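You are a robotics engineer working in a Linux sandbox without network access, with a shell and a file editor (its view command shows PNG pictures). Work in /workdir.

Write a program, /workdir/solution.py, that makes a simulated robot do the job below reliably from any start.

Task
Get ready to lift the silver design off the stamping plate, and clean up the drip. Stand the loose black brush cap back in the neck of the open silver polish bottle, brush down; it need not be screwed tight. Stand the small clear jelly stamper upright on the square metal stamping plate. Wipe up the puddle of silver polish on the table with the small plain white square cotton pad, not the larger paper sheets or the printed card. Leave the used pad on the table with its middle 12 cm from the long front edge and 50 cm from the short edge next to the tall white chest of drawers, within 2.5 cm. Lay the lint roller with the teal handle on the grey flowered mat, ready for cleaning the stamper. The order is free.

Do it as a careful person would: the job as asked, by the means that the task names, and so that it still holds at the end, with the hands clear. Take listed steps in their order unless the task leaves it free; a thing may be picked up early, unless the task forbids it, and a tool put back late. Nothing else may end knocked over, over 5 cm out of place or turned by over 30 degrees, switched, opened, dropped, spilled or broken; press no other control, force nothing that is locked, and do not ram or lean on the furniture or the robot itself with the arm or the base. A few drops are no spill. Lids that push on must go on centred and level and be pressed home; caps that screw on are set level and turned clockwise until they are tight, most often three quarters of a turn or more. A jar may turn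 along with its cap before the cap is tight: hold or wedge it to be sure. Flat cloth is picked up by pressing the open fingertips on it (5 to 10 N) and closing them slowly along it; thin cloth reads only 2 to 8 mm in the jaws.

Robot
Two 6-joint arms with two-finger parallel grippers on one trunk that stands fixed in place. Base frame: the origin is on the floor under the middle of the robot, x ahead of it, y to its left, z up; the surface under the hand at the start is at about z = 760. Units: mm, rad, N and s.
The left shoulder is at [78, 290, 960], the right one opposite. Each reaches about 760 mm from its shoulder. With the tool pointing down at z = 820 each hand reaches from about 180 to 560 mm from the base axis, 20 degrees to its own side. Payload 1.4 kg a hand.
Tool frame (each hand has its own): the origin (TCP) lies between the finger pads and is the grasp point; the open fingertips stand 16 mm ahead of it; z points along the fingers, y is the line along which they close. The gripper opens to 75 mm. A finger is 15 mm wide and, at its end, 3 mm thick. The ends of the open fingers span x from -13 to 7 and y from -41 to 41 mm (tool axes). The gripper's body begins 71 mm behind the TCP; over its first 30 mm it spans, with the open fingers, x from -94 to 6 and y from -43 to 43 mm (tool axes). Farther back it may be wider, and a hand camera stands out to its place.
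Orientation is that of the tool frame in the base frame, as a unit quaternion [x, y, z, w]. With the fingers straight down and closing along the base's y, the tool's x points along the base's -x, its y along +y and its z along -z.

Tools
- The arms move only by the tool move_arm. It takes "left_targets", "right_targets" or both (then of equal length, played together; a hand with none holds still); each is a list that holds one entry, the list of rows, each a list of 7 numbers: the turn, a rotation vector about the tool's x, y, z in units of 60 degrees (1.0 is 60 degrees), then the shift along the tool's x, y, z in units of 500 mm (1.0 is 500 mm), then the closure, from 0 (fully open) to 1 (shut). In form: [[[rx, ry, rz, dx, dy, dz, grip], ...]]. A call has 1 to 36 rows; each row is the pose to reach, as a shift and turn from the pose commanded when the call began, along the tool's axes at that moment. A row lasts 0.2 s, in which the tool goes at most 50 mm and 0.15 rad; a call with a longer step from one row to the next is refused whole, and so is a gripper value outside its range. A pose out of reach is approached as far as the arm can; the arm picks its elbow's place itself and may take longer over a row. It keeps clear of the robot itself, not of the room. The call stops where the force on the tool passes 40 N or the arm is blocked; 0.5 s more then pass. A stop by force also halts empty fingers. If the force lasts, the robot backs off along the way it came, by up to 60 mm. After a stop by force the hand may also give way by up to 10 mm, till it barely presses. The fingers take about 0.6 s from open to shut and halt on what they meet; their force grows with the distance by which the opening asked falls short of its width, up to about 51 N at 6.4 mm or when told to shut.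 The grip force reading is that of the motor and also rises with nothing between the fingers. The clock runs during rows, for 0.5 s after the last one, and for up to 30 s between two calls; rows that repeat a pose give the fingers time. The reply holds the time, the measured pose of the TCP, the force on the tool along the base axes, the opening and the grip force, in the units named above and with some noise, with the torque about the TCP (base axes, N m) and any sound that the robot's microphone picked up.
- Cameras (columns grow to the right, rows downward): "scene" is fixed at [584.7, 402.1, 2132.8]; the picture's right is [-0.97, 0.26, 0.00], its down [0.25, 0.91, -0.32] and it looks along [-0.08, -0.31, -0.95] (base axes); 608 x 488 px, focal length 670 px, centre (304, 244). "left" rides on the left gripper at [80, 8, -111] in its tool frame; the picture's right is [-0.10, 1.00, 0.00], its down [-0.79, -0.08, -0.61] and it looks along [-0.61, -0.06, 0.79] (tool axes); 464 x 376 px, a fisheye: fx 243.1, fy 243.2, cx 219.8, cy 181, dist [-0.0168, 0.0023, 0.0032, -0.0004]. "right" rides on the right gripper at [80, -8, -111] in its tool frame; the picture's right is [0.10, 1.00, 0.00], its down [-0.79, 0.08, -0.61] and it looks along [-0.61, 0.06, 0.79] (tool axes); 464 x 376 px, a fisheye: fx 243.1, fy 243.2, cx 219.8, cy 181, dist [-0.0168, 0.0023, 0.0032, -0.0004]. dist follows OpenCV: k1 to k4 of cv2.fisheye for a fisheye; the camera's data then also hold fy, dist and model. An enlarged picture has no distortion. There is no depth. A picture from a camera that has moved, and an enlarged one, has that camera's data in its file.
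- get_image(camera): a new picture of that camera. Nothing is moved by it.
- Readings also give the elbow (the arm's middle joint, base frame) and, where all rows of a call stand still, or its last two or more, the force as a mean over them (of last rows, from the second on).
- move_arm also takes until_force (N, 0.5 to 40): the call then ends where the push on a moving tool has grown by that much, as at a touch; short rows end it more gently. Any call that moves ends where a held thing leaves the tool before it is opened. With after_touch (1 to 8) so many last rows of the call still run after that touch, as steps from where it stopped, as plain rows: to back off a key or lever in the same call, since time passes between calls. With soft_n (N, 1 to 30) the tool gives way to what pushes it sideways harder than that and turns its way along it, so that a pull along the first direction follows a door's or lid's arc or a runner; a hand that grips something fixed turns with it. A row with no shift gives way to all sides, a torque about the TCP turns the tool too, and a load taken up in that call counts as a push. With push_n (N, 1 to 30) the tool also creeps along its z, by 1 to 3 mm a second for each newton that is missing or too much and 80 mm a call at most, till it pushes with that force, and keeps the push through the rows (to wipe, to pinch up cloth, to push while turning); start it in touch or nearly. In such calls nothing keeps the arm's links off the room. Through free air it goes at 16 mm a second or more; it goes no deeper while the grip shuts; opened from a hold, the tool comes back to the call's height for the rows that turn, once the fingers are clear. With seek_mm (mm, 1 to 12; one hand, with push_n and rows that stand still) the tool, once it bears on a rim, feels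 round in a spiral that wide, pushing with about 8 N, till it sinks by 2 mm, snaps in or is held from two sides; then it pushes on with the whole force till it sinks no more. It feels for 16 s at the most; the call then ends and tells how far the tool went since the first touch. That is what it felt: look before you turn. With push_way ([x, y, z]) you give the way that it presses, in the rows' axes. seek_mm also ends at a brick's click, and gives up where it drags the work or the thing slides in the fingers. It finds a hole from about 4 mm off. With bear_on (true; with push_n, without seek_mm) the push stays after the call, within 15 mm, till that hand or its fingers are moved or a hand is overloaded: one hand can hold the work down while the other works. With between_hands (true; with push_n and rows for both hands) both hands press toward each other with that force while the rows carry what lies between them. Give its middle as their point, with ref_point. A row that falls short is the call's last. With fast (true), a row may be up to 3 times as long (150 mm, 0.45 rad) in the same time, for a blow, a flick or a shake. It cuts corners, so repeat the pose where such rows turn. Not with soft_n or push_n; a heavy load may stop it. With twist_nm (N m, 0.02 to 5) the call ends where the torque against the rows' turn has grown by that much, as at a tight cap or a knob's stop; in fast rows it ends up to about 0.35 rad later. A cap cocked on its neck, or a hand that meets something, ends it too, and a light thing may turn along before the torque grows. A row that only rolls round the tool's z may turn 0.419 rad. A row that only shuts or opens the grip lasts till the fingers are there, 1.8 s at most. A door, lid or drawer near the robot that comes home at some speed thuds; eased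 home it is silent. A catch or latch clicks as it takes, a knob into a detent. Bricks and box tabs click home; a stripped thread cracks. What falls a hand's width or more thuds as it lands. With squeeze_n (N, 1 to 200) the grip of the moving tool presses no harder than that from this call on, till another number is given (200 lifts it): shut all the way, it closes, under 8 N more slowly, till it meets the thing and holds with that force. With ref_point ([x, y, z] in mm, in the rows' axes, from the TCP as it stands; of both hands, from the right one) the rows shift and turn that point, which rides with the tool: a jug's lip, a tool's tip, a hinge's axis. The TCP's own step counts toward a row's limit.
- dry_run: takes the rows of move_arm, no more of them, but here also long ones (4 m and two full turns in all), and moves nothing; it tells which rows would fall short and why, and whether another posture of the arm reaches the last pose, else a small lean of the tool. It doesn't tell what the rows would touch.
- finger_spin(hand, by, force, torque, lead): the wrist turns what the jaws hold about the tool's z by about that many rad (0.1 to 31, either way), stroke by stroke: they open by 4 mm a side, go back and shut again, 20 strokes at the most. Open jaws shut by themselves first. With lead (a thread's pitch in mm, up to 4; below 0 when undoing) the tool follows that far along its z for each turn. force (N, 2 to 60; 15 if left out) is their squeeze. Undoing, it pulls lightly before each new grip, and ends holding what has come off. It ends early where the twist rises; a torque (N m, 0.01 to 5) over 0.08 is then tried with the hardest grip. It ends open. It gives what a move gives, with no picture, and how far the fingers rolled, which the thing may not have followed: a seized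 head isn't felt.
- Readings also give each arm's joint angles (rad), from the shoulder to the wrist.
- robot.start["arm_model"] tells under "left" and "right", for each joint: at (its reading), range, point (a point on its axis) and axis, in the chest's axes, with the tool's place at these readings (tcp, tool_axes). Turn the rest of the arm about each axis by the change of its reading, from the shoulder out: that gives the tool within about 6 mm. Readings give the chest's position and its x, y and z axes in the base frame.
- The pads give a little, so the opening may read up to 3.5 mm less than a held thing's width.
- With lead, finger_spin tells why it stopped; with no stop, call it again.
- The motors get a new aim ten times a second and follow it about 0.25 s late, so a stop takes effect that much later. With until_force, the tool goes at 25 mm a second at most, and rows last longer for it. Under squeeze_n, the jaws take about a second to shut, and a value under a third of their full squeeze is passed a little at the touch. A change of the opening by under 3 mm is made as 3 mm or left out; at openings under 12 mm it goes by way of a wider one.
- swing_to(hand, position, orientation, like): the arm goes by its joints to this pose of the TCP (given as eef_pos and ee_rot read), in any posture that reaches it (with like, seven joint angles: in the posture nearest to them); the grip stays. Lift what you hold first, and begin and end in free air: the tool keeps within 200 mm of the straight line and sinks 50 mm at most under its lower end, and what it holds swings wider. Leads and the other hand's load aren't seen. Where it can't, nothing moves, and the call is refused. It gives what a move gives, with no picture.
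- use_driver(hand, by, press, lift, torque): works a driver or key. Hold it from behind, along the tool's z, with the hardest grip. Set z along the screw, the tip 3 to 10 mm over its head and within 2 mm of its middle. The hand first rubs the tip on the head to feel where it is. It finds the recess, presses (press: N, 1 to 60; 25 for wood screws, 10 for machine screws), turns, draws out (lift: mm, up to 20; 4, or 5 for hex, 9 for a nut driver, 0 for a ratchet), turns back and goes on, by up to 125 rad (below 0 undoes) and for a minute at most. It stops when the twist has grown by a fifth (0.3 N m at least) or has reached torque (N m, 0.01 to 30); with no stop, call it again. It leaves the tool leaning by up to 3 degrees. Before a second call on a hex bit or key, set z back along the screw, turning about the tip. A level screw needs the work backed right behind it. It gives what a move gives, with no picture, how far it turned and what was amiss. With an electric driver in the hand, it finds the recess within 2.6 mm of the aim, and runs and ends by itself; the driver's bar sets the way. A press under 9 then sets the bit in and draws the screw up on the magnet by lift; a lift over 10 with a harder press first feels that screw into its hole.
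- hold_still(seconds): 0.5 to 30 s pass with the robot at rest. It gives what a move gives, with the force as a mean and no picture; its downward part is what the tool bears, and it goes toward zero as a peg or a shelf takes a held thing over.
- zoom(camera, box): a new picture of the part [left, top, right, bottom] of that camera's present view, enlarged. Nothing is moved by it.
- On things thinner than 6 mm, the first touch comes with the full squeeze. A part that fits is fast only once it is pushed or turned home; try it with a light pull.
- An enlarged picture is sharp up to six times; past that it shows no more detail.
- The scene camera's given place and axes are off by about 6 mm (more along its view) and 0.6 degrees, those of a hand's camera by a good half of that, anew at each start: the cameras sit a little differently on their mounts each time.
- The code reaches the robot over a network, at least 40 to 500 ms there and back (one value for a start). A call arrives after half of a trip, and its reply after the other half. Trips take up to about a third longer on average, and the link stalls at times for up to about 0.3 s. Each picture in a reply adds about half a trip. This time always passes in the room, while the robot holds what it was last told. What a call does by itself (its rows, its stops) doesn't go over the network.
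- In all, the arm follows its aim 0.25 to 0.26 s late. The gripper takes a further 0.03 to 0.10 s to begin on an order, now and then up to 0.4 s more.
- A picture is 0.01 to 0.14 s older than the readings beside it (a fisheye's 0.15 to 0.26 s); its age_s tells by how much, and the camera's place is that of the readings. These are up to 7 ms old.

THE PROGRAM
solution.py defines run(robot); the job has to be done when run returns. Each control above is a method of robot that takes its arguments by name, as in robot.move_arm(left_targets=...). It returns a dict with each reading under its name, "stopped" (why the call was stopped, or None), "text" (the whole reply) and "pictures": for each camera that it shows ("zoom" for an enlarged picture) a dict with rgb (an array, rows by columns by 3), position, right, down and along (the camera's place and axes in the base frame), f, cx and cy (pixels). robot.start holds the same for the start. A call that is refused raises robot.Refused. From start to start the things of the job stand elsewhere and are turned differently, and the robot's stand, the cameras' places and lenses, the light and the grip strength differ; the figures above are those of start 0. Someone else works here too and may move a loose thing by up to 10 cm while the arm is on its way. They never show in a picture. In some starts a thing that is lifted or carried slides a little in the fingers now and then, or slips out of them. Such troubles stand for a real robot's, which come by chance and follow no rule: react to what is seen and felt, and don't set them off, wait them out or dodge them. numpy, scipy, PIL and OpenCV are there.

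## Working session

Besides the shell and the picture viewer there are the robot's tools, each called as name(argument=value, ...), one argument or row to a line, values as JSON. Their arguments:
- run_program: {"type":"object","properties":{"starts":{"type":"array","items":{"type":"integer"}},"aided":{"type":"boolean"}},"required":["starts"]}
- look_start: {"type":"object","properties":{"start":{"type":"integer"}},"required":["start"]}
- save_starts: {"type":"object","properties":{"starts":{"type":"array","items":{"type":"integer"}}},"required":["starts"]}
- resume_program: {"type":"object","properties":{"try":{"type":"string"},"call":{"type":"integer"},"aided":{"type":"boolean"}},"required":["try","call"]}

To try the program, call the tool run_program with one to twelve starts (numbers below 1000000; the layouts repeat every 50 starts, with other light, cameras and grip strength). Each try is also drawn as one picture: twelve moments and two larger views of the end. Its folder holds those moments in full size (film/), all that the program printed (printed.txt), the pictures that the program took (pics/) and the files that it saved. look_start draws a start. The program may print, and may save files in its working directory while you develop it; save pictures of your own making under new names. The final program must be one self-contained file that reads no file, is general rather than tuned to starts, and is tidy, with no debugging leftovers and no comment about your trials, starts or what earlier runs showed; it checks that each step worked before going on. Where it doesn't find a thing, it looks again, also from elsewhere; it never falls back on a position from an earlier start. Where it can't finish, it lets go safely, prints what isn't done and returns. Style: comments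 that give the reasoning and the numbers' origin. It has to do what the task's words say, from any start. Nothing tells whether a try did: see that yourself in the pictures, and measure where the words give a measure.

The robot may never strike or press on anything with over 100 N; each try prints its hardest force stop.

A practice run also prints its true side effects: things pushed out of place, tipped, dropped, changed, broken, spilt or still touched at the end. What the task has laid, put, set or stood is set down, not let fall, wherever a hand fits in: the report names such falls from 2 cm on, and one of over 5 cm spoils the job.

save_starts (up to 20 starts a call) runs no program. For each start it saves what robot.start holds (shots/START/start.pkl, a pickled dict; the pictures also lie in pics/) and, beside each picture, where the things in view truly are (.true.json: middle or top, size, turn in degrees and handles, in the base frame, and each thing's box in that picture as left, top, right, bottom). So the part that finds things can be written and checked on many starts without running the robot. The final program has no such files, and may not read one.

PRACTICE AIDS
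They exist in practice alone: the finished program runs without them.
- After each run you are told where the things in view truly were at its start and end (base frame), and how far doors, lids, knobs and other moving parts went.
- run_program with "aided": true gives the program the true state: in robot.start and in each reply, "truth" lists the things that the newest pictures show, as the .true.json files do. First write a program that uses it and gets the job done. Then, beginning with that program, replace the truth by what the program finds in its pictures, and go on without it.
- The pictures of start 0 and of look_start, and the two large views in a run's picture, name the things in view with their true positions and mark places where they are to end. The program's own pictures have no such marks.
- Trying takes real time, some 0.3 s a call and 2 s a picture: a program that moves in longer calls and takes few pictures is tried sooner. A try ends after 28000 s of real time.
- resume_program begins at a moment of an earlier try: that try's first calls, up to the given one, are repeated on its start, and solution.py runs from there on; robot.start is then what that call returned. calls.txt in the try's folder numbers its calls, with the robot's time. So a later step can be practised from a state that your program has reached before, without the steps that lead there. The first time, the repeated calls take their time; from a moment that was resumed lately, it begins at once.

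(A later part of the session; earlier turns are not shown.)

```bash
cd /workdir; for f in runs/049*/log.txt runs/051*/log.txt; do echo "$(echo $f|cut -c6-16) $(grep -E 'travelled|ERRAND' $f | sed -E 's/.*ERRAND the (....).* (left|right) .*/\1/; s/.*height ([-0-9]+).*/\1/' | tr '\n' ' ') $(grep -o 'puddles \[[^]]*\]' $f | tail -1) $(grep -c pressed $f) presses"; done
```

```text
049_start0/ brus 56 stam 21 lint 99  puddles [] 2 presses
049_start10 brus 13 stam stam 5 lint 127  puddles [112] 1 presses
049_start13 brus 25 stam 6 lint 80  puddles [] 2 presses
049_start19 brus 64 stam 14 lint 98  puddles [93] 1 presses
049_start2/ brus 43 stam 15 lint 124  puddles [] 1 presses
049_start3/ brus 37 stam stam 2 lint 79  puddles [354, 349] 1 presses
049_start7/ brus 15  puddles [1171] 0 presses
049_start8/ brus 37 stam 6 lint 123  puddles [85] 1 presses
051_start14 brus 26 lint 62  puddles [] 2 presses
051_start15 brus 20 stam 12 lint 82  puddles [] 2 presses
051_start16 brus 39 stam 9 lint 97  puddles [] 1 presses
051_start17 brus 41 stam 5 lint 78  puddles [] 4 presses
051_start18 brus 25 stam 5 lint 75  puddles [] 2 presses
051_start20 brus 59 stam 5 lint 68  puddles [63] 1 presses
051_start21 brus 64 stam stam 7 lint 130  puddles [] 2 presses
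051_start22 brus 35 stam 9 lint 79  puddles [] 1 presses
```

```bash
cd /workdir; python3 - <<'E'
from ed import *
cut('g_errand.py','        for height in (18, 25, 33, 42, 52, 65, 80, 100, 130):','        arm.rise(max(self.over(height)','''        heights = (18, 25, 33, 42, 52, 65, 80, 100, 130)
        ways = [[arm.solve(raised(arm, p, height), R)[0] for p, R in ends] for height in heights]
        gaps = np.array([clearance(balls, *arm.true_pose(np.linspace(*q, 40)), self.obstacles + [TABLE]).min() for q in ways])
        k = np.argmax(gaps > min(11, gaps.max() - 1))
''')
sub('g_errand.py','''arm.rise(max(self.over(height)[0][2] - arm.pose()[0][2], 10))''','''arm.rise(max(self.over(heights[k])[0][2] - arm.pose()[0][2], 10))''')
sub('g_errand.py','arm.swing(q[1:], step=25)','arm.swing(ways[k][1:], step=25)')
sub('g_errand.py','arm.approach(at_height(self.bottle + off, NECK_Z + 22) - R @ self.point(BRUSH_END), R)','arm.approach(at_height(self.bottle, NECK_Z + 24) - R @ self.point(BRUSH_END), R)  # upright where it is to go in')
E
cat > t91.py <<'E'
"the wiped place in the last survey of runs"
import dev,sys,numpy as np,cv2
from PIL import Image
M=dev.load();ims=[]
for run in sys.argv[1:]:
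    V=dev.views(run,M);mat=[v for v in V if v.tag=='mat'][0].extra['centre'];w=[v for v in V if v.tag=='wideplan'][-1]
    P=M.grid(M.at_height(mat+[-255,-95,0],760),(70,200),.6);im=w.sample(P).astype(float);im=np.clip((im/np.median(im,(0,1))-1)*330+150,0,255).astype(np.uint8)
    cv2.putText(im,run,(2,12),0,.45,(255,0,0));ims.append(im)
while len(ims)%2: ims.append(0*ims[0])
Image.fromarray(np.vstack([np.hstack(ims[i:i+2]) for i in range(0,len(ims),2)])).save('v/b.png')
E
python3 t91.py 051_start{14,15,16,17,18,20,21,22}
```

```text
(no output)
```

View /workdir/v/b.png

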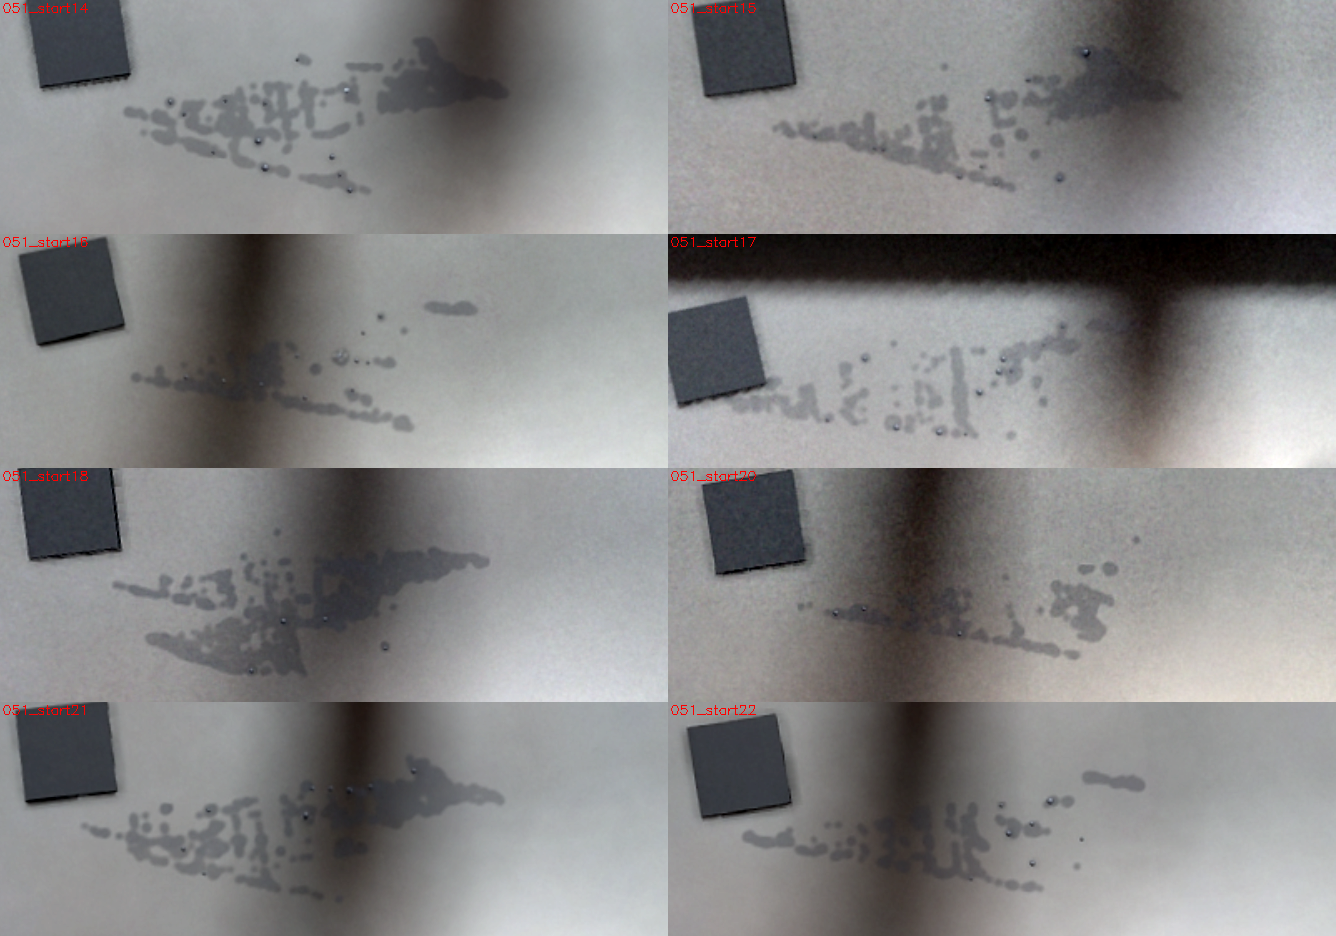

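```bash
cd /workdir; ls | tr '\n' ' '; echo; ls runs | sed 's/_start/:/' | tr '\n' ' '; echo; for r in 040 041 042 043 044 045 046; do for d in runs/${r}_*; do echo "$d: $(head -c 300 $d/printed.txt | tr '\n' '|')"; break; done; done
```

```text
__pycache__ both.sh capd.py capviews.pkl data.py dev.py devrun.py ed.py exp1.py exp10.py exp11.py exp12.py exp13.py exp14.py exp15.py exp16.py exp2.py exp3.py exp4.py exp5.py exp6.py exp7.py exp8.py exp9.py feas.py gripviews.pkl kin0.py lay.py lib.py loc0.py opts.json ov.py pics runs shots show.py side.py solution.py src src_027 src_039 src_041 src_047 src_048 src_051 start0 t1.py t10.py t11.py t12.py t13.py t14.py t15.py t16.py t17.py t18.py t19.py t2.py t20.py t21.py t22.py t23.py t24.py t25.py t26.py t27.py t28.py t29.py t3.py t30.py t31.py t32.py t33.py t34.py t35.py t36.py t37.py t38.py t39.py t4.py t40.py t41.py t42.py t43.py t44.py t45.py t46.py t47.py t48.py t49.py t5.py t50.py t51.py t52.py t53.py t54.py t55.py t56.py t57.py t58.py t6.py t60.py t61.py t62.py t63.py t64.py t65.py t66.py t67.py t68.py t69.py t7.py t70.py t71.py t72.py t73.py t74.py t75.py t76.py t77.py t78.py t79.py t8.py t80.py t81.py t82.py t83.py t84.py t85.py t86.py t87.py t88.py t89.py t9.py t90.py t91.py tools.py v vis0.py 
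003:2 004:2 005:2 006:0 006:1 006:2 006:3 006:4 006:5 007:1 008:1 009:4 010:1 010:4 011:1 012:1 012:4 013:1 014:1 015:1 015:4 016:1 016:4 017:1 017:4 018:1 018:4 019:27 019:8 020:27 020:8 021:27 021:8 022:27 022:8 023:27 023:8 024:8 025:8 026:0 026:10 026:11 026:14 026:17 026:2 026:23 026:25 026:28 026:3 026:5 026:7 027:1 027:8 028:1 028:13 028:19 028:4 028:6 028:9 029:1 029:13 029:19 029:4 029:6 029:9 030:1 030:13 030:6 030:9 031:1 031:6 031:9 032:1 032:6 032:9 033:0 033:1 033:13 033:19 033:2 033:4 033:6 033:9 034:1 034:8 035:1 036:1 037:1 037:4 037:8 038:1 039:0 039:1 039:13 039:19 039:3 039:4 039:5 039:6 039:8 039:9 040:1 040:3 040:5 040:8 041:1 041:13 041:3 041:8 042:0 042:1 042:10 042:11 042:13 042:19 042:2 042:4 042:6 042:7 042:8 042:9 043:0 043:1 043:10 043:11 043:13 043:19 043:2 043:4 043:6 043:7 043:8 043:9 044:1 044:13 044:19 044:4 044:6 044:9 045:1 045:13 045:19 045:6 045:8 045:9 046:19 046:9 047:1 047:11 047:13 047:19 047:6 047:7 047:8 047:9 048:0 048:10 048:13 048:19 048:2 048:3 048:4 048:6 048:7 048:8 049:0 049:10 049:13 049:19 049:2 049:3 049:7 049:8 050:1 050:11 050:12 050:5 050:7 050:9 051:14 051:15 051:16 051:17 051:18 051:20 051:21 051:22 
runs/040_start1: All steps are done.|calls 434 time None real 520s goal err [ 2.4 -9.9]|
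runs/041_start1: [None, None] [0.6 4.4 0.7]|[None, None] [ 0.9  3.7 -0.4]|[None, None] [-0.7  2.8 -2. ]|[None, None] [-2.   3.1 -2. ]|[np.float64(-8.9), np.float64(-1.0)] [0.8 4.4 0. ]|
runs/042_start0: step6|
runs/043_start0: far|Trouble('the right arm was stopped: out of reach')|
runs/044_start1: soak10|
runs/045_start1: long2.5|
runs/046_start19: bites2|
```

```bash
cd /workdir; for d in runs/042_* runs/043_* runs/044_* runs/045_* runs/046_* runs/047_*; do echo -n "$(echo $d | cut -c6-): $(head -1 $d/printed.txt | cut -c1-40) $(grep -o 'puddles \[[^]]*\]' $d/log.txt 2>/dev/null| tail -1); "; done; echo; head -c 2500 exp14.py; echo ......; head -c 2500 exp15.py; echo ......; head -c 2000 exp16.py
```

```text
042_start0: step6 ; 042_start1: up1.5 puddles [1285]; 042_start10: push6 wait20 puddles [1189]; 042_start11: op40 push4 puddles [1220]; 042_start13: step4 puddles [1280]; 042_start19: up1.5 step7 puddles [1272]; 042_start2: off-15 puddles [1314]; 042_start4: up1.5 step3 puddles [1273]; 042_start6: up3 puddles [1275]; 042_start7: op8 puddles [1259]; 042_start8: off-15 step2.5 puddles [939]; 042_start9: up1.5 puddles [1262]; 043_start0: far puddles [1238]; 043_start1: rest puddles [1283]; 043_start10: farfast puddles [1188]; 043_start11: circle20 puddles [1215]; 043_start13: circle28 puddles [1278]; 043_start19: xstrokes puddles [1272]; 043_start2: faststrokes puddles [1320]; 043_start4: ystrokes puddles [1282]; 043_start6: circle15 puddles [1278]; 043_start7: hardstrokes puddles [1259]; 043_start8: slowstrokes puddles [924]; 043_start9: wait puddles [1260]; 044_start1: soak10 puddles [1287]; 044_start13: steps puddles [1282]; 044_start19: soak-10 puddles [1272]; 044_start4: halves puddles [1271]; 044_start6: squeeze puddles [1278]; 044_start9: soak38 puddles [1262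]; 045_start1: long2.5 puddles [1286]; 045_start13: stepsback puddles [1279]; 045_start19: clean5 puddles [1269]; 045_start6: long10 puddles [1276]; 045_start8: clean3 puddles [920]; 045_start9: long5 puddles [1262]; 046_start19: bites2 puddles [1276]; 046_start9: bites puddles [1264]; 047_start1: regather puddles [1286]; 047_start11: regather2 puddles [1214]; 047_start13: fill10 puddles [1276]; 047_start19: fill20 puddles [1273]; 047_start6: fill5 puddles [1274]; 047_start7: regather2 puddles [1261]; 047_start8: fill7 puddles [890]; 047_start9: regather puddles [1264]; 
from exp5 import *
PAD.least_close=0.05
def run(robot):
    try: run_(robot)
    except Exception as e:
        import traceback;log(traceback.format_exc());print(repr(e)[:150])
def run_(robot):
    s=int(os.getcwd().split('start')[-1]);v=VARIANT[s];print(v)
    j,a=begin(robot);S=j.survey;P=S.puddles()[0].mean(0)[:2]
    def measure(t):
        mid=at_height(P+[-20,-70],760);pl=Plan(j.mat.scene.cover(corners(mid,(100,220)),.4),mid,(100,220),.5);dev.keep('m'+t,pl.view)
        S.places[PAD]=PAD.find(pl,3)[0][0]
    def go(to,step=5,tol=10):
        for k in range(5):
            way=at_height(to-a.pose()[0][:2],0)
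            if np.linalg.norm(way)<tol: break
            a.glide(a.pose()[0]+way,step,push_n=e.PUSH);a.locate()
        e.x=np.r_[a.pose()[0][:2],e.x[2]];log('at',a.pose()[0][:2]-P,'to',to-P,k)
    def path(stops,step=5):
        p=a.pose()[0];a.glide([p+at_height(d,0) for d in stops],step,push_n=e.PUSH);a.locate();log('path end',a.pose()[0][:2]-P)
    def new():
        e=PadSlide([a],S,[(*(P+[0,40]),5)]);a.swing([a.aside(300,400,.5),a.solve(*e.over(130))[0]],opening=e.OPENING);e.press();return e
    def done(t): go(P-[0,75],5,15);e.release();a.withdraw();measure(t)
    def snap(t): dev.keep('w'+t,a.picture(),x=e.x);log('lead',a.aim[0]-a.reading()[0],a.reply['right_contact_force'])
    def off(t): e.release();a.withdraw();measure(t)
    measure('0');e=new()
    if v.startswith('long'):
        go(P+[-68,-70]);go(P+[-68,62]);go(P+[0,62],5,5);go(P-[0,220],float(v[4:]),30);snap('0');off('1')
    if v=='stepsback':
        go(P+[-68,-70]);go(P+[-68,62]);go(P+[0,62],5,5)
        for k,y in enumerate((20,-20,-60,-100,-140,-180,-220)): go(P+[0,y],5,15);snap(str(k))
        off('1')
    if v.startswith('clean'):
        go(P-[0,72],5,7);go(P+[0,38],float(v[5:]),15);done('1');e=new()
        go(P+[-68,-70]);go(P+[-68,105]);go(P+[0,105],5,5);snap('0');go(P-[0,60],5,30);snap('1');go(P-[0,220],5,30);snap('2');off('2')
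VARIANT={9:'long5',1:'long2.5',6:'long10',13:'stepsback',19:'clean5',8:'clean3'}
......
from exp5 import *
PAD.least_close=0.05
def run(robot):
    try: run_(robot)
    except Exception as e:
        import traceback;log(traceback.format_exc());print(repr(e)[:150])
def run_(robot):
    s=int(os.getcwd().split('start')[-1]);v=VARIANT[s];print(v)
    j,a=begin(robot);S=j.survey;P=S.puddles()[0].mean(0)[:2]
    def measure(t):
        mid=at_height(P+[-20,10],760);pl=Plan(j.mat.scene.cover(corners(mid,(100,170)),.4),mid,(100,170),.5);dev.keep('m'+t,pl.view)
        S.places[PAD]=PAD.find(pl,3)[0][0]
    def go(to,step=5,tol=10):
        for k in range(5):
            way=at_height(to-a.pose()[0][:2],0)
            if np.linalg.norm(way)<tol: break
            a.glide(a.pose()[0]+way,step,push_n=e.PUSH);a.locate()
        e.x=np.r_[a.pose()[0][:2],e.x[2]];log('at',a.pose()[0][:2]-P,'to',to-P,k)
    def path(stops,step=5):
        p=a.pose()[0];a.glide([p+at_height(d,0) for d in stops],step,push_n=e.PUSH);a.locate();log('path end',a.pose()[0][:2]-P)
    def new():
        e=PadSlide([a],S,[(*(P+[0,40]),5)]);a.swing([a.aside(300,400,.5),a.solve(*e.over(130))[0]],opening=e.OPENING);e.press();return e
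    def done(t): go(P-[0,75],5,15);e.release();a.withdraw();measure(t)
    def off(t): e.release();a.withdraw();measure(t)
    measure('0')
    ys={'bites':(-47,-40,-30,-15,5,25),'bites2':(-44,-34,-20,0,25)}[v]
    for k,y in enumerate(ys):
        e=new();go(P+[0,y-15],5,5);go(P+[0,y],1.5,3);go(P+[0,min(y-30,-45)],1.5,5);off(str(k+1))
    for k,x in enumerate((-25,-10,5)):
        e=new()
        if k==0: go(P+[-68,-30]);go(P+[-68,57],5,4)
        go(P+[x,57],1.5,3);go(P+[-60,57],1.5,5);off(str(k+7))
VARIANT={9:'bites',19:'bites2'}
......
from exp5 import *
PAD.least_close=0.05
def run(robot):
    try: run_(robot)
    except Exception as e:
        import traceback;log(traceback.format_exc());print(repr(e)[:150])
def run_(robot):
    s=int(os.getcwd().split('start')[-1]);v=VARIANT[s];print(v)
    j,a=begin(robot);S=j.survey;P=S.puddles()[0].mean(0)[:2]
    def measure(t):
        mid=at_height(P+[-20,-70],760);pl=Plan(j.mat.scene.cover(corners(mid,(100,220)),.4),mid,(100,220),.5);dev.keep('m'+t,pl.view)
        S.places[PAD]=PAD.find(pl,3)[0][0]
    def go(to,step=5,tol=10):
        for k in range(5):
            way=at_height(to-a.pose()[0][:2],0)
            if np.linalg.norm(way)<tol: break
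            a.glide(a.pose()[0]+way,step,push_n=e.PUSH);a.locate()
        e.x=np.r_[a.pose()[0][:2],e.x[2]];log('at',a.pose()[0][:2]-P,'to',to-P,k)
    def path(stops,step=5):
        p=a.pose()[0];a.glide([p+at_height(d,0) for d in stops],step,push_n=e.PUSH);a.locate();log('path end',a.pose()[0][:2]-P)
    def new():
        e=PadSlide([a],S,[(*(P+[0,40]),5)]);a.swing([a.aside(300,400,.5),a.solve(*e.over(130))[0]],opening=e.OPENING);e.press();return e
    def done(t): go(P-[0,75],5,15);e.release();a.withdraw();measure(t)
    def snap(t): dev.keep('w'+t,a.picture(),x=e.x);log('lead',a.aim[0]-a.reading()[0],a.reply['right_contact_force'])
    def off(t): e.release();a.withdraw();measure(t)
    measure('0');e=new()
    if v.startswith('regather'):
        go(P-[0,72],5,7);go(P+[0,38],5,15)
        if v=='regather2': go(P+[0,15],5,8);go(P+[0,40],5,8);go(P+[0,15],5,8);go(P+[0,40],5,8)
        done('1');e=new();go(P+[0,50],1.5,6);go(P+[0,10],1,10);done('2')
    if v.startswith('fill'):
        go(P+[-68,-70]);go(P+[-68,62]);go(P+[0,62],5,5);go(P+[0,-5],1,5);snap('0');go(P-[0,220],float(v[4:]),30);snap('1');off('1')
VARIANT={9:'regather',1:'regather',7:'regather2',11:'regather2',6:'fill5',13:'fill10',19:'fill20',8:'fill7'}
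```

run_program(
  starts=[14,17,23,24,25,26,27,28,29],
  aided=true,
)

```text
start 14: the program ran to its end; ended at 796 s after 635 calls; force stops 0; side effects: none; picture: runs/052_start14/film.png
truly, at the start (base frame, mm): polish brush cap middle [641.0, -15.0, 770.0], turned 32.0 degrees; silver stamping polish middle [528.0, -65.0, 785.0], turned 148.0 degrees; jelly stamper middle [741.0, 185.0, 784.0], turned -142.0 degrees; penguin stamping plate middle [639.0, 12.0, 762.0], turned 126.0 degrees; cotton pad middle [400.0, -150.0, 761.0], its own corners [[369.0, -127.0, 761.0], [377.0, -181.0, 761.0], [431.0, -173.0, 761.0], [423.0, -119.0, 761.0]], 100% lying open; table front strip top [355.0, 0.0, 760.0], turned -90.0 degrees; lint roller middle [367.0, 227.0, 783.0], turned 35.0 degrees; flowered work mat middle [648.0, 0.0, 761.0], turned -90.0 degrees; sticky roll middle [409.0, 256.0, 783.0], turned to -0.0 degrees (shut 0.0, open 360.0); polish brush cap middle [555.0, -255.0, 798.0], turned -115.0 degrees; practice nail on the grey stand middle [533.0, 115.0, 778.0], turned -78.0 degrees; blue stamping polish middle [555.0, -255.0, 783.0], turned -115.0 degrees; practice nail on the white stand middle [540.0, 170.0, 778.0], turned -95.0 degrees; polish brush cap middle [565.0, -315.0, 798.0], turned -101.0 degrees; white stamping polish middle [565.0, -315.0, 783.0], turned -101.0 degrees; polish brush cap middle [625.0, -260.0, 798.0], turned -87.0 degrees
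truly, at the end (base frame, mm): polish brush cap middle [527.0, -65.0, 804.0], turned -40.0 degrees; silver stamping polish middle [527.0, -65.0, 785.0], turned 147.0 degrees; jelly stamper middle [641.0, 11.0, 785.0], turned -158.0 degrees; penguin stamping plate middle [640.0, 11.0, 762.0], turned 127.0 degrees; cotton pad middle [348.0, -250.0, 761.0], its own corners [[319.0, -226.0, 761.0], [323.0, -280.0, 761.0], [377.0, -275.0, 761.0], [372.0, -220.0, 761.0]], 100% lying open; table front strip top [355.0, 0.0, 760.0], turned -90.0 degrees; lint roller middle [647.0, 101.0, 784.0], turned 23.0 degrees; flowered work mat middle [648.0, 0.0, 761.0], turned -90.0 degrees
truly, parts that move: sticky roll turns from 0 (shut) to 360 (open) degrees: -0 at the start, -5.2 to 0.2 on the way, -0.9 at the end; jelly stamper head slides from 0 (shut) to 4 (open) mm: -0 at the start, -0 to -0 on the way, -0 at the end; dryer fan turns from 0 (shut) to 360 (open) degrees: 0 at the start, 0 to 0 on the way, 0 at the end; dryer power key slides from 0 (shut) to 2 (open) mm: -0 at the start, -0 to -0 on the way, -0 at the end
Could not stand the stamper on the plate this time: the left hand does not get to where it is sent
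All steps are done.
calls 635 time None real 1121s goal err [1.4 1.4]

start 17: the program ran to its end; ended at 709 s after 530 calls; force stops 0; side effects: none; picture: runs/052_start17/film.png
truly, at the start (base frame, mm): polish brush cap middle [541.0, -15.0, 770.0], turned 32.0 degrees; silver stamping polish middle [416.0, 58.0, 785.0], turned 175.0 degrees; jelly stamper middle [608.0, 142.0, 784.0], turned -166.0 degrees; penguin stamping plate middle [539.0, 12.0, 762.0], turned 126.0 degrees; cotton pad middle [300.0, -150.0, 761.0], its own corners [[269.0, -127.0, 761.0], [277.0, -181.0, 761.0], [331.0, -173.0, 761.0], [323.0, -119.0, 761.0]], 100% lying open; table front strip top [255.0, 0.0, 760.0], turned -90.0 degrees; lint roller middle [331.0, 212.0, 783.0], turned 76.0 degrees; flowered work mat middle [548.0, 0.0, 761.0], turned -90.0 degrees; sticky roll middle [343.0, 262.0, 783.0], turned to -0.0 degrees (shut 0.0, open 360.0); practice nail on the grey stand middle [433.0, 115.0, 778.0], turned -78.0 degrees; practice nail on the white stand middle [440.0, 170.0, 778.0], turned -95.0 degrees; practice nail on the pink stand middle [450.0, 255.0, 777.0], turned -86.0 degrees; practice nail on the black stand middle [500.0, 175.0, 778.0], turned -104.0 degrees; polish brush cap middle [455.0, -255.0, 798.0], turned -115.0 degrees; practice nail on the yellow stand middle [455.0, 315.0, 777.0], turned -68.0 degrees; practice nail on the green stand middle [510.0, 255.0, 777.0], turned -77.0 degrees
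truly, at the end (base frame, mm): polish brush cap middle [418.0, 55.0, 804.0], turned 116.0 degrees; silver stamping polish middle [418.0, 55.0, 785.0], turned 175.0 degrees; jelly stamper middle [540.0, 6.0, 785.0], turned 164.0 degrees; penguin stamping plate middle [542.0, 9.0, 762.0], turned 126.0 degrees; cotton pad middle [249.0, -258.0, 761.0], its own corners [[217.0, -237.0, 761.0], [228.0, -290.0, 761.0], [281.0, -279.0, 761.0], [270.0, -226.0, 761.0]], 100% lying open; table front strip top [255.0, 0.0, 760.0], turned -90.0 degrees; lint roller middle [546.0, 98.0, 784.0], turned 37.0 degrees; flowered work mat middle [551.0, -3.0, 761.0], turned -90.0 degrees; polish brush cap middle [470.0, -380.0, 798.0], turned -59.0 degrees; clean-up brush middle [465.0, 423.0, 764.0], turned 3.0 degrees; polish brush cap middle [465.0, -315.0, 798.0], turned -101.0 degrees; gel polish bottle middle [470.0, -380.0, 783.0], turned -59.0 degrees; dotting tool middle [462.0, 381.0, 764.0], turned -4.0 degrees; practice nail on the yellow stand middle [455.0, 315.0, 777.0], turned -68.0 degrees; white stamping polish middle [465.0, -315.0, 783.0], turned -101.0 degrees; polish brush cap middle [455.0, -255.0, 798.0], turned -115.0 degrees
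truly, parts that move: sticky roll turns from 0 (shut) to 360 (open) degrees: -0 at the start, -2.1 to 11.9 on the way, 11.9 at the end; jelly stamper head slides from 0 (shut) to 4 (open) mm: -0 at the start, -0 to -0 on the way, -0 at the end; dryer fan turns from 0 (shut) to 360 (open) degrees: 0 at the start, 0 to 0 on the way, 0 at the end
Could not wipe up the puddle this time: the cotton pad is not where it was
All steps are done.
calls 530 time None real 1091s goal err [-2.2  1.7]

start 23: the program ran to its end; ended at 849 s after 559 calls; force stops 0; side effects: none; picture: runs/052_start23/film.png
truly, at the start (base frame, mm): polish brush cap middle [541.0, 85.0, 770.0], turned 32.0 degrees; silver stamping polish middle [503.0, -32.0, 785.0], turned -21.0 degrees; jelly stamper middle [545.0, 206.0, 784.0], turned 37.0 degrees; penguin stamping plate middle [539.0, 112.0, 762.0], turned 126.0 degrees; cotton pad middle [300.0, -50.0, 761.0], its own corners [[269.0, -27.0, 761.0], [277.0, -81.0, 761.0], [331.0, -73.0, 761.0], [323.0, -19.0, 761.0]], 100% lying open; table front strip top [255.0, 100.0, 760.0], turned -90.0 degrees; lint roller middle [314.0, 434.0, 783.0], turned -60.0 degrees; flowered work mat middle [548.0, 100.0, 761.0], turned -90.0 degrees; practice nail on the grey stand middle [433.0, 215.0, 778.0], turned -78.0 degrees; polish brush cap middle [455.0, -155.0, 798.0], turned -115.0 degrees; practice nail on the white stand middle [440.0, 270.0, 778.0], turned -95.0 degrees; sticky roll middle [340.0, 390.0, 783.0], turned to -0.0 degrees (shut 0.0, open 360.0); blue stamping polish middle [455.0, -155.0, 783.0], turned -115.0 degrees; jelly stamper head middle [545.0, 206.0, 813.0], slid to -0.0 (shut 0.0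, open 4.0); polish brush cap middle [465.0, -215.0, 798.0], turned -101.0 degrees; practice nail on the black stand middle [500.0, 275.0, 778.0], turned -104.0 degrees
truly, at the end (base frame, mm): polish brush cap middle [503.0, -35.0, 804.0], turned -105.0 degrees; silver stamping polish middle [503.0, -35.0, 785.0], turned -21.0 degrees; jelly stamper middle [540.0, 112.0, 785.0], turned 21.0 degrees; penguin stamping plate middle [539.0, 112.0, 762.0], turned 127.0 degrees; cotton pad middle [300.0, -50.0, 761.0], its own corners [[269.0, -27.0, 761.0], [277.0, -81.0, 761.0], [331.0, -73.0, 761.0], [323.0, -19.0, 761.0]], 100% lying open; table front strip top [255.0, 100.0, 760.0], turned -90.0 degrees; lint roller middle [538.0, 207.0, 784.0], turned -142.0 degrees; flowered work mat middle [548.0, 100.0, 761.0], turned -90.0 degrees; practice nail on the yellow stand middle [455.0, 415.0, 777.0], turned -68.0 degrees; practice nail on the pink stand middle [450.0, 355.0, 777.0], turned -86.0 degrees; dotting tool middle [462.0, 481.0, 764.0], turned -4.0 degrees; clean-up brush middle [465.0, 523.0, 764.0], turned 3.0 degrees; polish brush cap middle [470.0, -280.0, 798.0], turned -59.0 degrees; practice nail on the white stand middle [440.0, 270.0, 778.0], turned -95.0 degrees
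truly, parts that move: sticky roll turns from 0 (shut) to 360 (open) degrees: -0 at the start, -0.1 to 7.3 on the way, 6.5 at the end; jelly stamper head slides from 0 (shut) to 4 (open) mm: -0 at the start, -0 to -0 on the way, -0 at the end; dispenser lid turns from 0 (shut) to 125 (open) degrees: 0 at the start, 0 to 0 on the way, 0 at the end; dispenser dish slides from 0 (shut) to 6 (open) mm: -0 at the start, -0 to -0 on the way, -0 at the end
Could not wipe up the puddle this time: the table's corner is not to be seen
Could not wipe up the puddle this time: the table's corner is not to be seen
Could not leave the pad at its place this time: the table's corner is not to be seen
Could not leave the pad at its place this time: the table's corner is not to be seen
Could not wipe up the puddle this time: the table's corner is not to be seen
Could not wipe up the puddle this time: the table's corner is not to be seen
Could not leave the pad at its place this time: the table's corner is not to be seen
Could not leave the pad at its place this time: the table's corner is not to be seen
Not done: wipe up the puddle; leave the pad at its place
calls 559 time None real 1094s goal err None

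start 24: the program ran to its end; ended at 733 s after 513 calls; force stops 0; side effects: none; picture: runs/052_start24/film.png
truly, at the start (base frame, mm): polish brush cap middle [591.0, 85.0, 770.0], turned 32.0 degrees; silver stamping polish middle [493.0, 8.0, 785.0], turned 27.0 degrees; jelly stamper middle [648.0, 195.0, 784.0], turned 144.0 degrees; penguin stamping plate middle [589.0, 112.0, 762.0], turned 126.0 degrees; cotton pad middle [350.0, -50.0, 761.0], its own corners [[319.0, -27.0, 761.0], [327.0, -81.0, 761.0], [381.0, -73.0, 761.0], [373.0, -19.0, 761.0]], 100% lying open; table front strip top [305.0, 100.0, 760.0], turned -90.0 degrees; lint roller middle [280.0, 494.0, 783.0], turned 147.0 degrees; flowered work mat middle [598.0, 100.0, 761.0], turned -90.0 degrees; polish brush cap middle [505.0, -155.0, 798.0], turned -115.0 degrees; practice nail on the grey stand middle [483.0, 215.0, 778.0], turned -78.0 degrees; practice nail on the white stand middle [490.0, 270.0, 778.0], turned -95.0 degrees; blue stamping polish middle [505.0, -155.0, 783.0], turned -115.0 degrees; polish brush cap middle [515.0, -215.0, 798.0], turned -101.0 degrees; white stamping polish middle [515.0, -215.0, 783.0], turned -101.0 degrees; polish brush cap middle [575.0, -160.0, 798.0], turned -87.0 degrees; practice nail on the black stand middle [550.0, 275.0, 778.0], turned -104.0 degrees
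truly, at the end (base frame, mm): polish brush cap middle [497.0, 3.0, 804.0], turned -103.0 degrees; silver stamping polish middle [497.0, 3.0, 785.0], turned 26.0 degrees; jelly stamper middle [591.0, 111.0, 785.0], turned 144.0 degrees; penguin stamping plate middle [594.0, 109.0, 762.0], turned 127.0 degrees; cotton pad middle [302.0, -146.0, 761.0], its own corners [[270.0, -125.0, 761.0], [279.0, -177.0, 761.0], [333.0, -168.0, 761.0], [324.0, -115.0, 761.0]], 100% lying open; table front strip top [305.0, 100.0, 760.0], turned -90.0 degrees; lint roller middle [567.0, 185.0, 784.0], turned 45.0 degrees; flowered work mat middle [603.0, 97.0, 761.0], turned -90.0 degrees
truly, parts that move: jelly stamper head slides from 0 (shut) to 4 (open) mm: -0 at the start, -0 to -0 on the way, -0 at the end; sticky roll turns from 0 (shut) to 360 (open) degrees: -0 at the start, -2.2 to 42.4 on the way, 42.4 at the end
All steps are done.
calls 513 time None real 956s goal err [-2.9  3.6]

start 25: the program ran to its end; ended at 803 s after 534 calls; force stops 0; side effects: none; picture: runs/052_start25/film.png
truly, at the start (base frame, mm): polish brush cap middle [591.0, -15.0, 770.0], turned 32.0 degrees; silver stamping polish middle [549.0, -90.0, 785.0], turned -42.0 degrees; jelly stamper middle [528.0, 65.0, 784.0], turned -178.0 degrees; penguin stamping plate middle [589.0, 12.0, 762.0], turned 126.0 degrees; cotton pad middle [350.0, -150.0, 761.0], its own corners [[319.0, -127.0, 761.0], [327.0, -181.0, 761.0], [381.0, -173.0, 761.0], [373.0, -119.0, 761.0]], 100% lying open; table front strip top [305.0, 0.0, 760.0], turned -90.0 degrees; lint roller middle [404.0, 277.0, 783.0], turned 77.0 degrees; flowered work mat middle [598.0,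 0.0, 761.0], turned -90.0 degrees; polish brush cap middle [505.0, -255.0, 798.0], turned -115.0 degrees; practice nail on the grey stand middle [483.0, 115.0, 778.0], turned -78.0 degrees; blue stamping polish middle [505.0, -255.0, 783.0], turned -115.0 degrees; polish brush cap middle [515.0, -315.0, 798.0], turned -101.0 degrees; jelly stamper head middle [528.0, 65.0, 813.0], slid to -0.0 (shut 0.0, open 4.0); practice nail on the white stand middle [490.0, 170.0, 778.0], turned -95.0 degrees; sticky roll middle [415.0, 328.0, 783.0], turned to -0.0 degrees (shut 0.0, open 360.0); polish brush cap middle [575.0, -260.0, 798.0], turned -87.0 degrees
truly, at the end (base frame, mm): polish brush cap middle [546.0, -86.0, 804.0], turned -46.0 degrees; silver stamping polish middle [546.0, -86.0, 785.0], turned -42.0 degrees; jelly stamper middle [587.0, 16.0, 785.0], turned -171.0 degrees; penguin stamping plate middle [586.0, 15.0, 762.0], turned 126.0 degrees; cotton pad middle [350.0, -150.0, 761.0], its own corners [[319.0, -127.0, 761.0], [327.0, -181.0, 761.0], [381.0, -173.0, 761.0], [373.0, -119.0, 761.0]], 100% lying open; table front strip top [305.0, 0.0, 760.0], turned -90.0 degrees; lint roller middle [565.0, 93.0, 784.0], turned 45.0 degrees; flowered work mat middle [595.0, 4.0, 761.0], turned -90.0 degrees
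truly, parts that move: jelly stamper head slides from 0 (shut) to 4 (open) mm: -0 at the start, -0 to -0 on the way, -0 at the end; sticky roll turns from 0 (shut) to 360 (open) degrees: -0 at the start, -5.6 to 5.2 on the way, 5.2 at the end; dispenser lid turns from 0 (shut) to 125 (open) degrees: 0 at the start, 0 to 0 on the way, 0 at the end
Could not wipe up the puddle this time: the table's corner is not to be seen
Could not wipe up the puddle this time: the table's corner is not to be seen
Could not leave the pad at its place this time: the table's corner is not to be seen
Could not leave the pad at its place this time: the table's corner is not to be seen
Could not wipe up the puddle this time: the table's corner is not to be seen
Could not wipe up the puddle this time: the table's corner is not to be seen
Could not leave the pad at its place this time: the table's corner is not to be seen
Could not leave the pad at its place this time: the table's corner is not to be seen
Not done: wipe up the puddle; leave the pad at its place
calls 534 time None real 1054s goal err None

start 26: the program ran to its end; ended at 788 s after 672 calls; force stops 0; side effects: none; picture: runs/052_start26/film.png
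truly, at the start (base frame, mm): polish brush cap middle [641.0, 35.0, 770.0], turned 32.0 degrees; silver stamping polish middle [590.0, -94.0, 785.0], turned -56.0 degrees; jelly stamper middle [714.0, 201.0, 784.0], turned 151.0 degrees; penguin stamping plate middle [639.0, 62.0, 762.0], turned 126.0 degrees; cotton pad middle [400.0, -100.0, 761.0], its own corners [[369.0, -77.0, 761.0], [377.0, -131.0, 761.0], [431.0, -123.0, 761.0], [423.0, -69.0, 761.0]], 100% lying open; table front strip top [355.0, 50.0, 760.0], turned -90.0 degrees; lint roller middle [382.0, 189.0, 783.0], turned -149.0 degrees; flowered work mat middle [648.0, 50.0, 761.0], turned -90.0 degrees; sticky roll middle [338.0, 163.0, 783.0], turned to -0.0 degrees (shut 0.0, open 360.0); polish brush cap middle [555.0, -205.0, 798.0], turned -115.0 degrees; practice nail on the grey stand middle [533.0, 165.0, 778.0], turned -78.0 degrees; practice nail on the white stand middle [540.0, 220.0, 778.0], turned -95.0 degrees; blue stamping polish middle [555.0, -205.0, 783.0], turned -115.0 degrees; polish brush cap middle [565.0, -265.0, 798.0], turned -101.0 degrees; white stamping polish middle [565.0, -265.0, 783.0], turned -101.0 degrees; polish brush cap middle [625.0, -210.0, 798.0], turned -87.0 degrees
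truly, at the end (base frame, mm): polish brush cap middle [587.0, -98.0, 804.0], turned -48.0 degrees; silver stamping polish middle [587.0, -98.0, 785.0], turned -48.0 degrees; jelly stamper middle [633.0, 58.0, 785.0], turned 151.0 degrees; penguin stamping plate middle [638.0, 61.0, 762.0], turned 127.0 degrees; cotton pad middle [400.0, -100.0, 761.0], its own corners [[369.0, -77.0, 761.0], [377.0, -131.0, 761.0], [431.0, -123.0, 761.0], [423.0, -69.0, 761.0]], 100% lying open; table front strip top [355.0, 50.0, 760.0], turned -90.0 degrees; lint roller middle [565.0, 39.0, 784.0], turned -98.0 degrees; flowered work mat middle [647.0, 50.0, 761.0], turned -90.0 degrees
truly, parts that move: sticky roll turns from 0 (shut) to 360 (open) degrees: -0 at the start, -3.7 to 0.1 on the way, -1.4 at the end; jelly stamper head slides from 0 (shut) to 4 (open) mm: -0 at the start, -0 to -0 on the way, -0 at the end; dispenser lid turns from 0 (shut) to 125 (open) degrees: 0 at the start, 0 to 0 on the way, 0 at the end
Could not wipe up the puddle this time: the table's corner is not to be seen
Could not wipe up the puddle this time: the table's corner is not to be seen
Could not leave the pad at its place this time: the table's corner is not to be seen
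Could not leave the pad at its place this time: the table's corner is not to be seen
Could not wipe up the puddle this time: the table's corner is not to be seen
Could not wipe up the puddle this time: the table's corner is not to be seen
Could not leave the pad at its place this time: the table's corner is not to be seen
Could not leave the pad at its place this time: the table's corner is not to be seen
Not done: wipe up the puddle; leave the pad at its place
calls 672 time None real 1127s goal err None

start 27: the program ran to its end; ended at 901 s after 600 calls; force stops 0; side effects: none; picture: runs/052_start27/film.png
truly, at the start (base frame, mm): polish brush cap middle [591.0, -15.0, 770.0], turned 32.0 degrees; silver stamping polish middle [503.0, -7.0, 785.0], turned 52.0 degrees; jelly stamper middle [707.0, 96.0, 784.0], turned -23.0 degrees; penguin stamping plate middle [589.0, 12.0, 762.0], turned 126.0 degrees; cotton pad middle [350.0, -150.0, 761.0], its own corners [[319.0, -127.0, 761.0], [327.0, -181.0, 761.0], [381.0, -173.0, 761.0], [373.0, -119.0, 761.0]], 100% lying open; table front strip top [305.0, 0.0, 760.0], turned -90.0 degrees; lint roller middle [403.0, 368.0, 783.0], turned 113.0 degrees; flowered work mat middle [598.0, 0.0, 761.0], turned -90.0 degrees; practice nail on the grey stand middle [483.0, 115.0, 778.0], turned -78.0 degrees; practice nail on the white stand middle [490.0, 170.0, 778.0], turned -95.0 degrees; polish brush cap middle [505.0, -255.0, 798.0], turned -115.0 degrees; blue stamping polish middle [505.0, -255.0, 783.0], turned -115.0 degrees; practice nail on the pink stand middle [500.0, 255.0, 777.0], turned -86.0 degrees; polish brush cap middle [515.0, -315.0, 798.0], turned -101.0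 degrees; practice nail on the black stand middle [550.0, 175.0, 778.0], turned -104.0 degrees; polish brush cap middle [575.0, -260.0, 798.0], turned -87.0 degrees
truly, at the end (base frame, mm): polish brush cap middle [503.0, -7.0, 804.0], turned -34.0 degrees; silver stamping polish middle [503.0, -7.0, 785.0], turned 52.0 degrees; jelly stamper middle [586.0, 12.0, 785.0], turned -15.0 degrees; penguin stamping plate middle [589.0, 12.0, 762.0], turned 126.0 degrees; cotton pad middle [314.0, -251.0, 761.0], its own corners [[285.0, -226.0, 761.0], [291.0, -280.0, 761.0], [342.0, -274.0, 761.0], [338.0, -222.0, 761.0]], 100% lying open; table front strip top [305.0, 0.0, 760.0], turned -90.0 degrees; lint roller middle [590.0, 103.0, 784.0], turned 30.0 degrees; flowered work mat middle [598.0, 0.0, 761.0], turned -90.0 degrees; polish brush cap middle [520.0, -380.0, 798.0], turned -59.0 degrees
truly, parts that move: sticky roll turns from 0 (shut) to 360 (open) degrees: -0 at the start, -1.7 to 0.1 on the way, -0.9 at the end; jelly stamper head slides from 0 (shut) to 4 (open) mm: -0 at the start, -0 to -0 on the way, -0 at the end
Could not wipe up the puddle this time: the table's corner is not to be seen
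Could not wipe up the puddle this time: the table's corner is not to be seen
Could not leave the pad at its place this time: the table's corner is not to be seen
Could not leave the pad at its place this time: the table's corner is not to be seen
All steps are done.
calls 600 time None real 1174s goal err [ 2.2 -0.9]

start 28: the program ran to its end; ended at 653 s after 500 calls; force stops 0; side effects: none; picture: runs/052_start28/film.png
truly, at the start (base frame, mm): polish brush cap middle [541.0, 85.0, 770.0], turned 32.0 degrees; silver stamping polish middle [427.0, -50.0, 785.0], turned 145.0 degrees; jelly stamper middle [608.0, 229.0, 784.0], turned 129.0 degrees; penguin stamping plate middle [539.0, 112.0, 762.0], turned 126.0 degrees; cotton pad middle [300.0, -50.0, 761.0], its own corners [[269.0, -27.0, 761.0], [277.0, -81.0, 761.0], [331.0, -73.0, 761.0], [323.0, -19.0, 761.0]], 100% lying open; table front strip top [255.0, 100.0, 760.0], turned -90.0 degrees; lint roller middle [296.0, 246.0, 783.0], turned 140.0 degrees; flowered work mat middle [548.0, 100.0, 761.0], turned -90.0 degrees; sticky roll middle [257.0, 278.0, 783.0], turned to -0.0 degrees (shut 0.0, open 360.0); polish brush cap middle [455.0, -155.0, 798.0], turned -115.0 degrees; practice nail on the grey stand middle [433.0, 215.0, 778.0], turned -78.0 degrees; blue stamping polish middle [455.0, -155.0, 783.0], turned -115.0 degrees; polish brush cap middle [465.0, -215.0, 798.0], turned -101.0 degrees; practice nail on the white stand middle [440.0, 270.0, 778.0], turned -95.0 degrees; polish brush cap middle [525.0, -160.0, 798.0], turned -87.0 degrees; white stamping polish middle [465.0, -215.0, 783.0], turned -101.0 degrees
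truly, at the end (base frame, mm): polish brush cap middle [429.0, -52.0, 804.0], turned -112.0 degrees; silver stamping polish middle [429.0, -52.0, 785.0], turned 146.0 degrees; jelly stamper middle [524.0, 127.0, 785.0], turned 106.0 degrees; penguin stamping plate middle [539.0, 111.0, 762.0], turned 126.0 degrees; cotton pad middle [255.0, -151.0, 761.0], its own corners [[224.0, -127.0, 761.0], [231.0, -181.0, 761.0], [285.0, -175.0, 761.0], [279.0, -121.0, 761.0]], 100% lying open; table front strip top [255.0, 100.0, 760.0], turned -90.0 degrees; lint roller middle [536.0, 209.0, 784.0], turned -142.0 degrees; flowered work mat middle [548.0, 99.0, 761.0], turned -90.0 degrees; practice nail on the yellow stand middle [455.0, 415.0, 777.0], turned -68.0 degrees; practice nail on the pink stand middle [450.0, 355.0, 777.0], turned -86.0 degrees; dotting tool middle [462.0, 481.0, 764.0], turned -4.0 degrees; clean-up brush middle [465.0, 523.0, 764.0], turned 3.0 degrees; polish brush cap middle [470.0, -280.0, 798.0], turned -59.0 degrees; practice nail on the white stand middle [440.0, 270.0, 778.0], turned -95.0 degrees
truly, parts that move: sticky roll turns from 0 (shut) to 360 (open) degrees: -0 at the start, -1 to -0 on the way, -0.1 at the end; jelly stamper head slides from 0 (shut) to 4 (open) mm: -0 at the start, -0 to -0 on the way, -0 at the end; dryer fan turns from 0 (shut) to 360 (open) degrees: 0 at the start, 0 to 0 on the way, 0 at the end
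All steps are done.
calls 500 time None real 971s goal err [ 0.8 -1. ]

start 29: the program ran to its end; ended at 772 s after 479 calls; force stops 0; side effects: nail white was pushed out of place; picture: runs/052_start29/film.png
truly, at the start (base frame, mm): polish brush cap middle [591.0, 35.0, 770.0], turned 32.0 degrees; silver stamping polish middle [500.0, -130.0, 785.0], turned 0.0 degrees; jelly stamper middle [705.0, 187.0, 784.0], turned 176.0 degrees; penguin stamping plate middle [589.0, 62.0, 762.0], turned 126.0 degrees; cotton pad middle [350.0, -100.0, 761.0], its own corners [[319.0, -77.0, 761.0], [327.0, -131.0, 761.0], [381.0, -123.0, 761.0], [373.0, -69.0, 761.0]], 100% lying open; table front strip top [305.0, 50.0, 760.0], turned -90.0 degrees; lint roller middle [411.0, 400.0, 783.0], turned 91.0 degrees; flowered work mat middle [598.0, 50.0, 761.0], turned -90.0 degrees; practice nail on the grey stand middle [483.0, 165.0, 778.0], turned -78.0 degrees; practice nail on the white stand middle [490.0, 220.0, 778.0], turned -95.0 degrees; polish brush cap middle [505.0, -205.0, 798.0], turned -115.0 degrees; practice nail on the pink stand middle [500.0, 305.0, 777.0], turned -86.0 degrees; practice nail on the black stand middle [550.0, 225.0, 778.0], turned -104.0 degrees; blue stamping polish middle [505.0, -205.0, 783.0], turned -115.0 degrees; polish brush cap middle [515.0, -265.0, 798.0], turned -101.0 degrees; practice nail on the yellow stand middle [505.0, 365.0, 777.0], turned -68.0 degrees
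truly, at the end (base frame, mm): polish brush cap middle [500.0, -128.0, 804.0], turned -27.0 degrees; jelly stamper middle [589.0, 61.0, 785.0], turned 176.0 degrees; penguin stamping plate middle [589.0, 61.0, 762.0], turned 127.0 degrees; cotton pad middle [304.0, -204.0, 761.0], its own corners [[273.0, -181.0, 761.0], [281.0, -235.0, 761.0], [335.0, -227.0, 761.0], [327.0, -173.0, 761.0]], 100% lying open; table front strip top [305.0, 50.0, 760.0], turned -90.0 degrees; lint roller middle [578.0, 145.0, 784.0], turned 30.0 degrees; flowered work mat middle [598.0, 50.0, 761.0], turned -90.0 degrees
truly, parts that move: sticky roll turns from 0 (shut) to 360 (open) degrees: -0 at the start, -13.5 to 149.6 on the way, 131.9 at the end; jelly stamper head slides from 0 (shut) to 4 (open) mm: -0 at the start, -0 to -0 on the way, -0 at the end; dryer fan turns from 0 (shut) to 360 (open) degrees: 0 at the start, 0 to 0 on the way, 0 at the end; dryer power key slides from 0 (shut) to 2 (open) mm: -0 at the start, -0 to -0 on the way, -0 at the end
Could not lay the lint roller on the mat this time: the left arm was stopped: stopped in row 9 (left hand): the held thing left the tool; the commanded pose is now the measured one
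All steps are done.
calls 479 time None real 998s goal err [ 2.9 -2.6]
```

```bash
cd /workdir; for s in 23 25 26 27 28 17; do echo "= $s"; grep -E " edge" runs/052_start$s/log.txt | head -8 | cut -c1-150 | sed 's/array//g; s/760\. *//g; s/  */ /g'; done; python3 - <<'E'
import dev,numpy as np,cv2,re
from PIL import Image
ims=[]
for s in (23,25,26):
    run=f'052_start{s}';C=dev.calls(run)
    ns=[int(re.match(r'\[(\d+)',l)[1]) for l in open(f'runs/{run}/log.txt') if ' edge ' in l]
    for n in list(dict.fromkeys(ns))[1:4]:
        im=cv2.resize(dev.rgb(run,n,C),(464,376));cv2.putText(im,f'{s}:{n}',(2,12),0,.45,(255,0,0));ims.append(im[:260])
Image.fromarray(np.vstack([np.hstack(ims[i:i+3]) for i in range(0,len(ims),3)])).save('v/b.png')
E
```

```text
= 23
[336] edge [ 327.6 -250. ] [-1. 0. 0.] None
[336] edge [ 327.6 -520. ] [-1. 0. 0.] None
[339] edge [ 327.6 -550. ] [-1. 0. 0.] (([ 130.2, -571. , ]), ([-1., -0., 0.]))
[339] edge [ 169.8 -499.8 ] [ 0. -1. 0.] None
[342] edge [ 327.6 -550. ] [-1. 0. 0.] (([ 130.9, -558. , ]), ([-1., -0., 0.]))
[342] edge [ 170.9 -500. ] [ 0. -1. 0.] None
[345] edge [ 327.6 -550. ] [-1. 0. 0.] (([ 131.3, -562. , ]), ([-1., -0., 0.]))
[345] edge [ 171.2 -499.9 ] [ 0. -1. 0.] None
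= 25
[295] edge [ 369.9 -250. ] [-1. 0. 0.] (([ 179., -334., ]), ([-1., 0., 0.]))
[298] edge [ 218.1 -500.2 ] [-0. -1. 0.] None
[301] edge [ 218.1 -500.2 ] [-0. -1. 0.] None
[304] edge [ 218.1 -500.2 ] [-0. -1. 0.] None
[307] edge [ 218.1 -500.2 ] [-0. -1. 0.] None
[325] edge [ 369.9 -250. ] [-1. 0. 0.] (([ 179., -334., ]), ([-1., 0., 0.]))
[328] edge [ 218. -500.2 ] [-0. -1. 0.] None
[331] edge [ 218. -500.2 ] [-0. -1. 0.] None
= 26
[385] edge [ 421.8 -250. ] [-1. 0. 0.] (([ 226.3, -257. , ]), ([-1., 0., 0.]))
[388] edge [ 266. -500.1 ] [-0. -1. 0.] None
[391] edge [ 266. -500.1 ] [-0. -1. 0.] None
[394] edge [ 266. -500.1 ] [-0. -1. 0.] None
[397] edge [ 266. -500.1 ] [-0. -1. 0.] None
[421] edge [ 421.8 -250. ] [-1. 0. 0.] (([ 226.3, -257. , ]), ([-1., 0., 0.]))
[424] edge [ 265.9 -500.1 ] [-0. -1. 0.] None
[427] edge [ 265.9 -500.1 ] [-0. -1. 0.] None
= 27
[296] edge [ 381. -250. ] [-1. 0. 0.] (([ 184.7, -252.1, ]), ([-1., 0., 0.]))
[299] edge [ 223.4 -500.2 ] [-0. -1. 0.] None
[302] edge [ 223.4 -500.2 ] [-0. -1. 0.] None
[305] edge [ 223.4 -500.2 ] [-0. -1. 0.] None
[308] edge [ 223.4 -500.2 ] [-0. -1. 0.] None
[321] edge [ 381. -250. ] [-1. 0. 0.] (([ 184.7, -246.7, ]), ([-1., 0., 0.]))
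[324] edge [ 223.3 -500.2 ] [-0. -1. 0.] None
[327] edge [ 223.3 -500.2 ] [-0. -1. 0.] None
= 28
[414] edge [ 319.3 -250. ] [-1. 0. 0.] None
[414] edge [ 319.3 -520. ] [-1. 0. 0.] None
[417] edge [ 319.3 -550. ] [-1. 0. 0.] (([ 115.8, -572. , ]), ([-1., 0., 0.]))
[417] edge [ 156.2 -500.3 ] [-0. -1. 0.] None
[420] edge [ 319.3 -550. ] [-1. 0. 0.] (([ 115.5, -560. , ]), ([-1., 0., 0.]))
[420] edge [ 156.2 -500.4 ] [-0. -1. 0.] (([ 145.5, -653. , ]), ([-0., -1., 0.]))
= 17
[305] edge [ 326.2 -250. ] [-1. 0. 0.] None
[305] edge [ 326.2 -520. ] [-1. 0. 0.] None
[308] edge [ 326.2 -550. ] [-1. 0. 0.] (([ 120., -550., ]), ([-1., 0., 0.]))
[308] edge [ 160.6 -500.4 ] [-0. -1. 0.] None
[311] edge [ 326.2 -550. ] [-1. 0. 0.] (([ 120.1, -550. , ]), ([-1., 0., 0.]))
[311] edge [ 160.7 -500.5 ] [-0. -1. 0.] (([ 147.5, -746.1, ]), ([-0., -1., 0.]))
```

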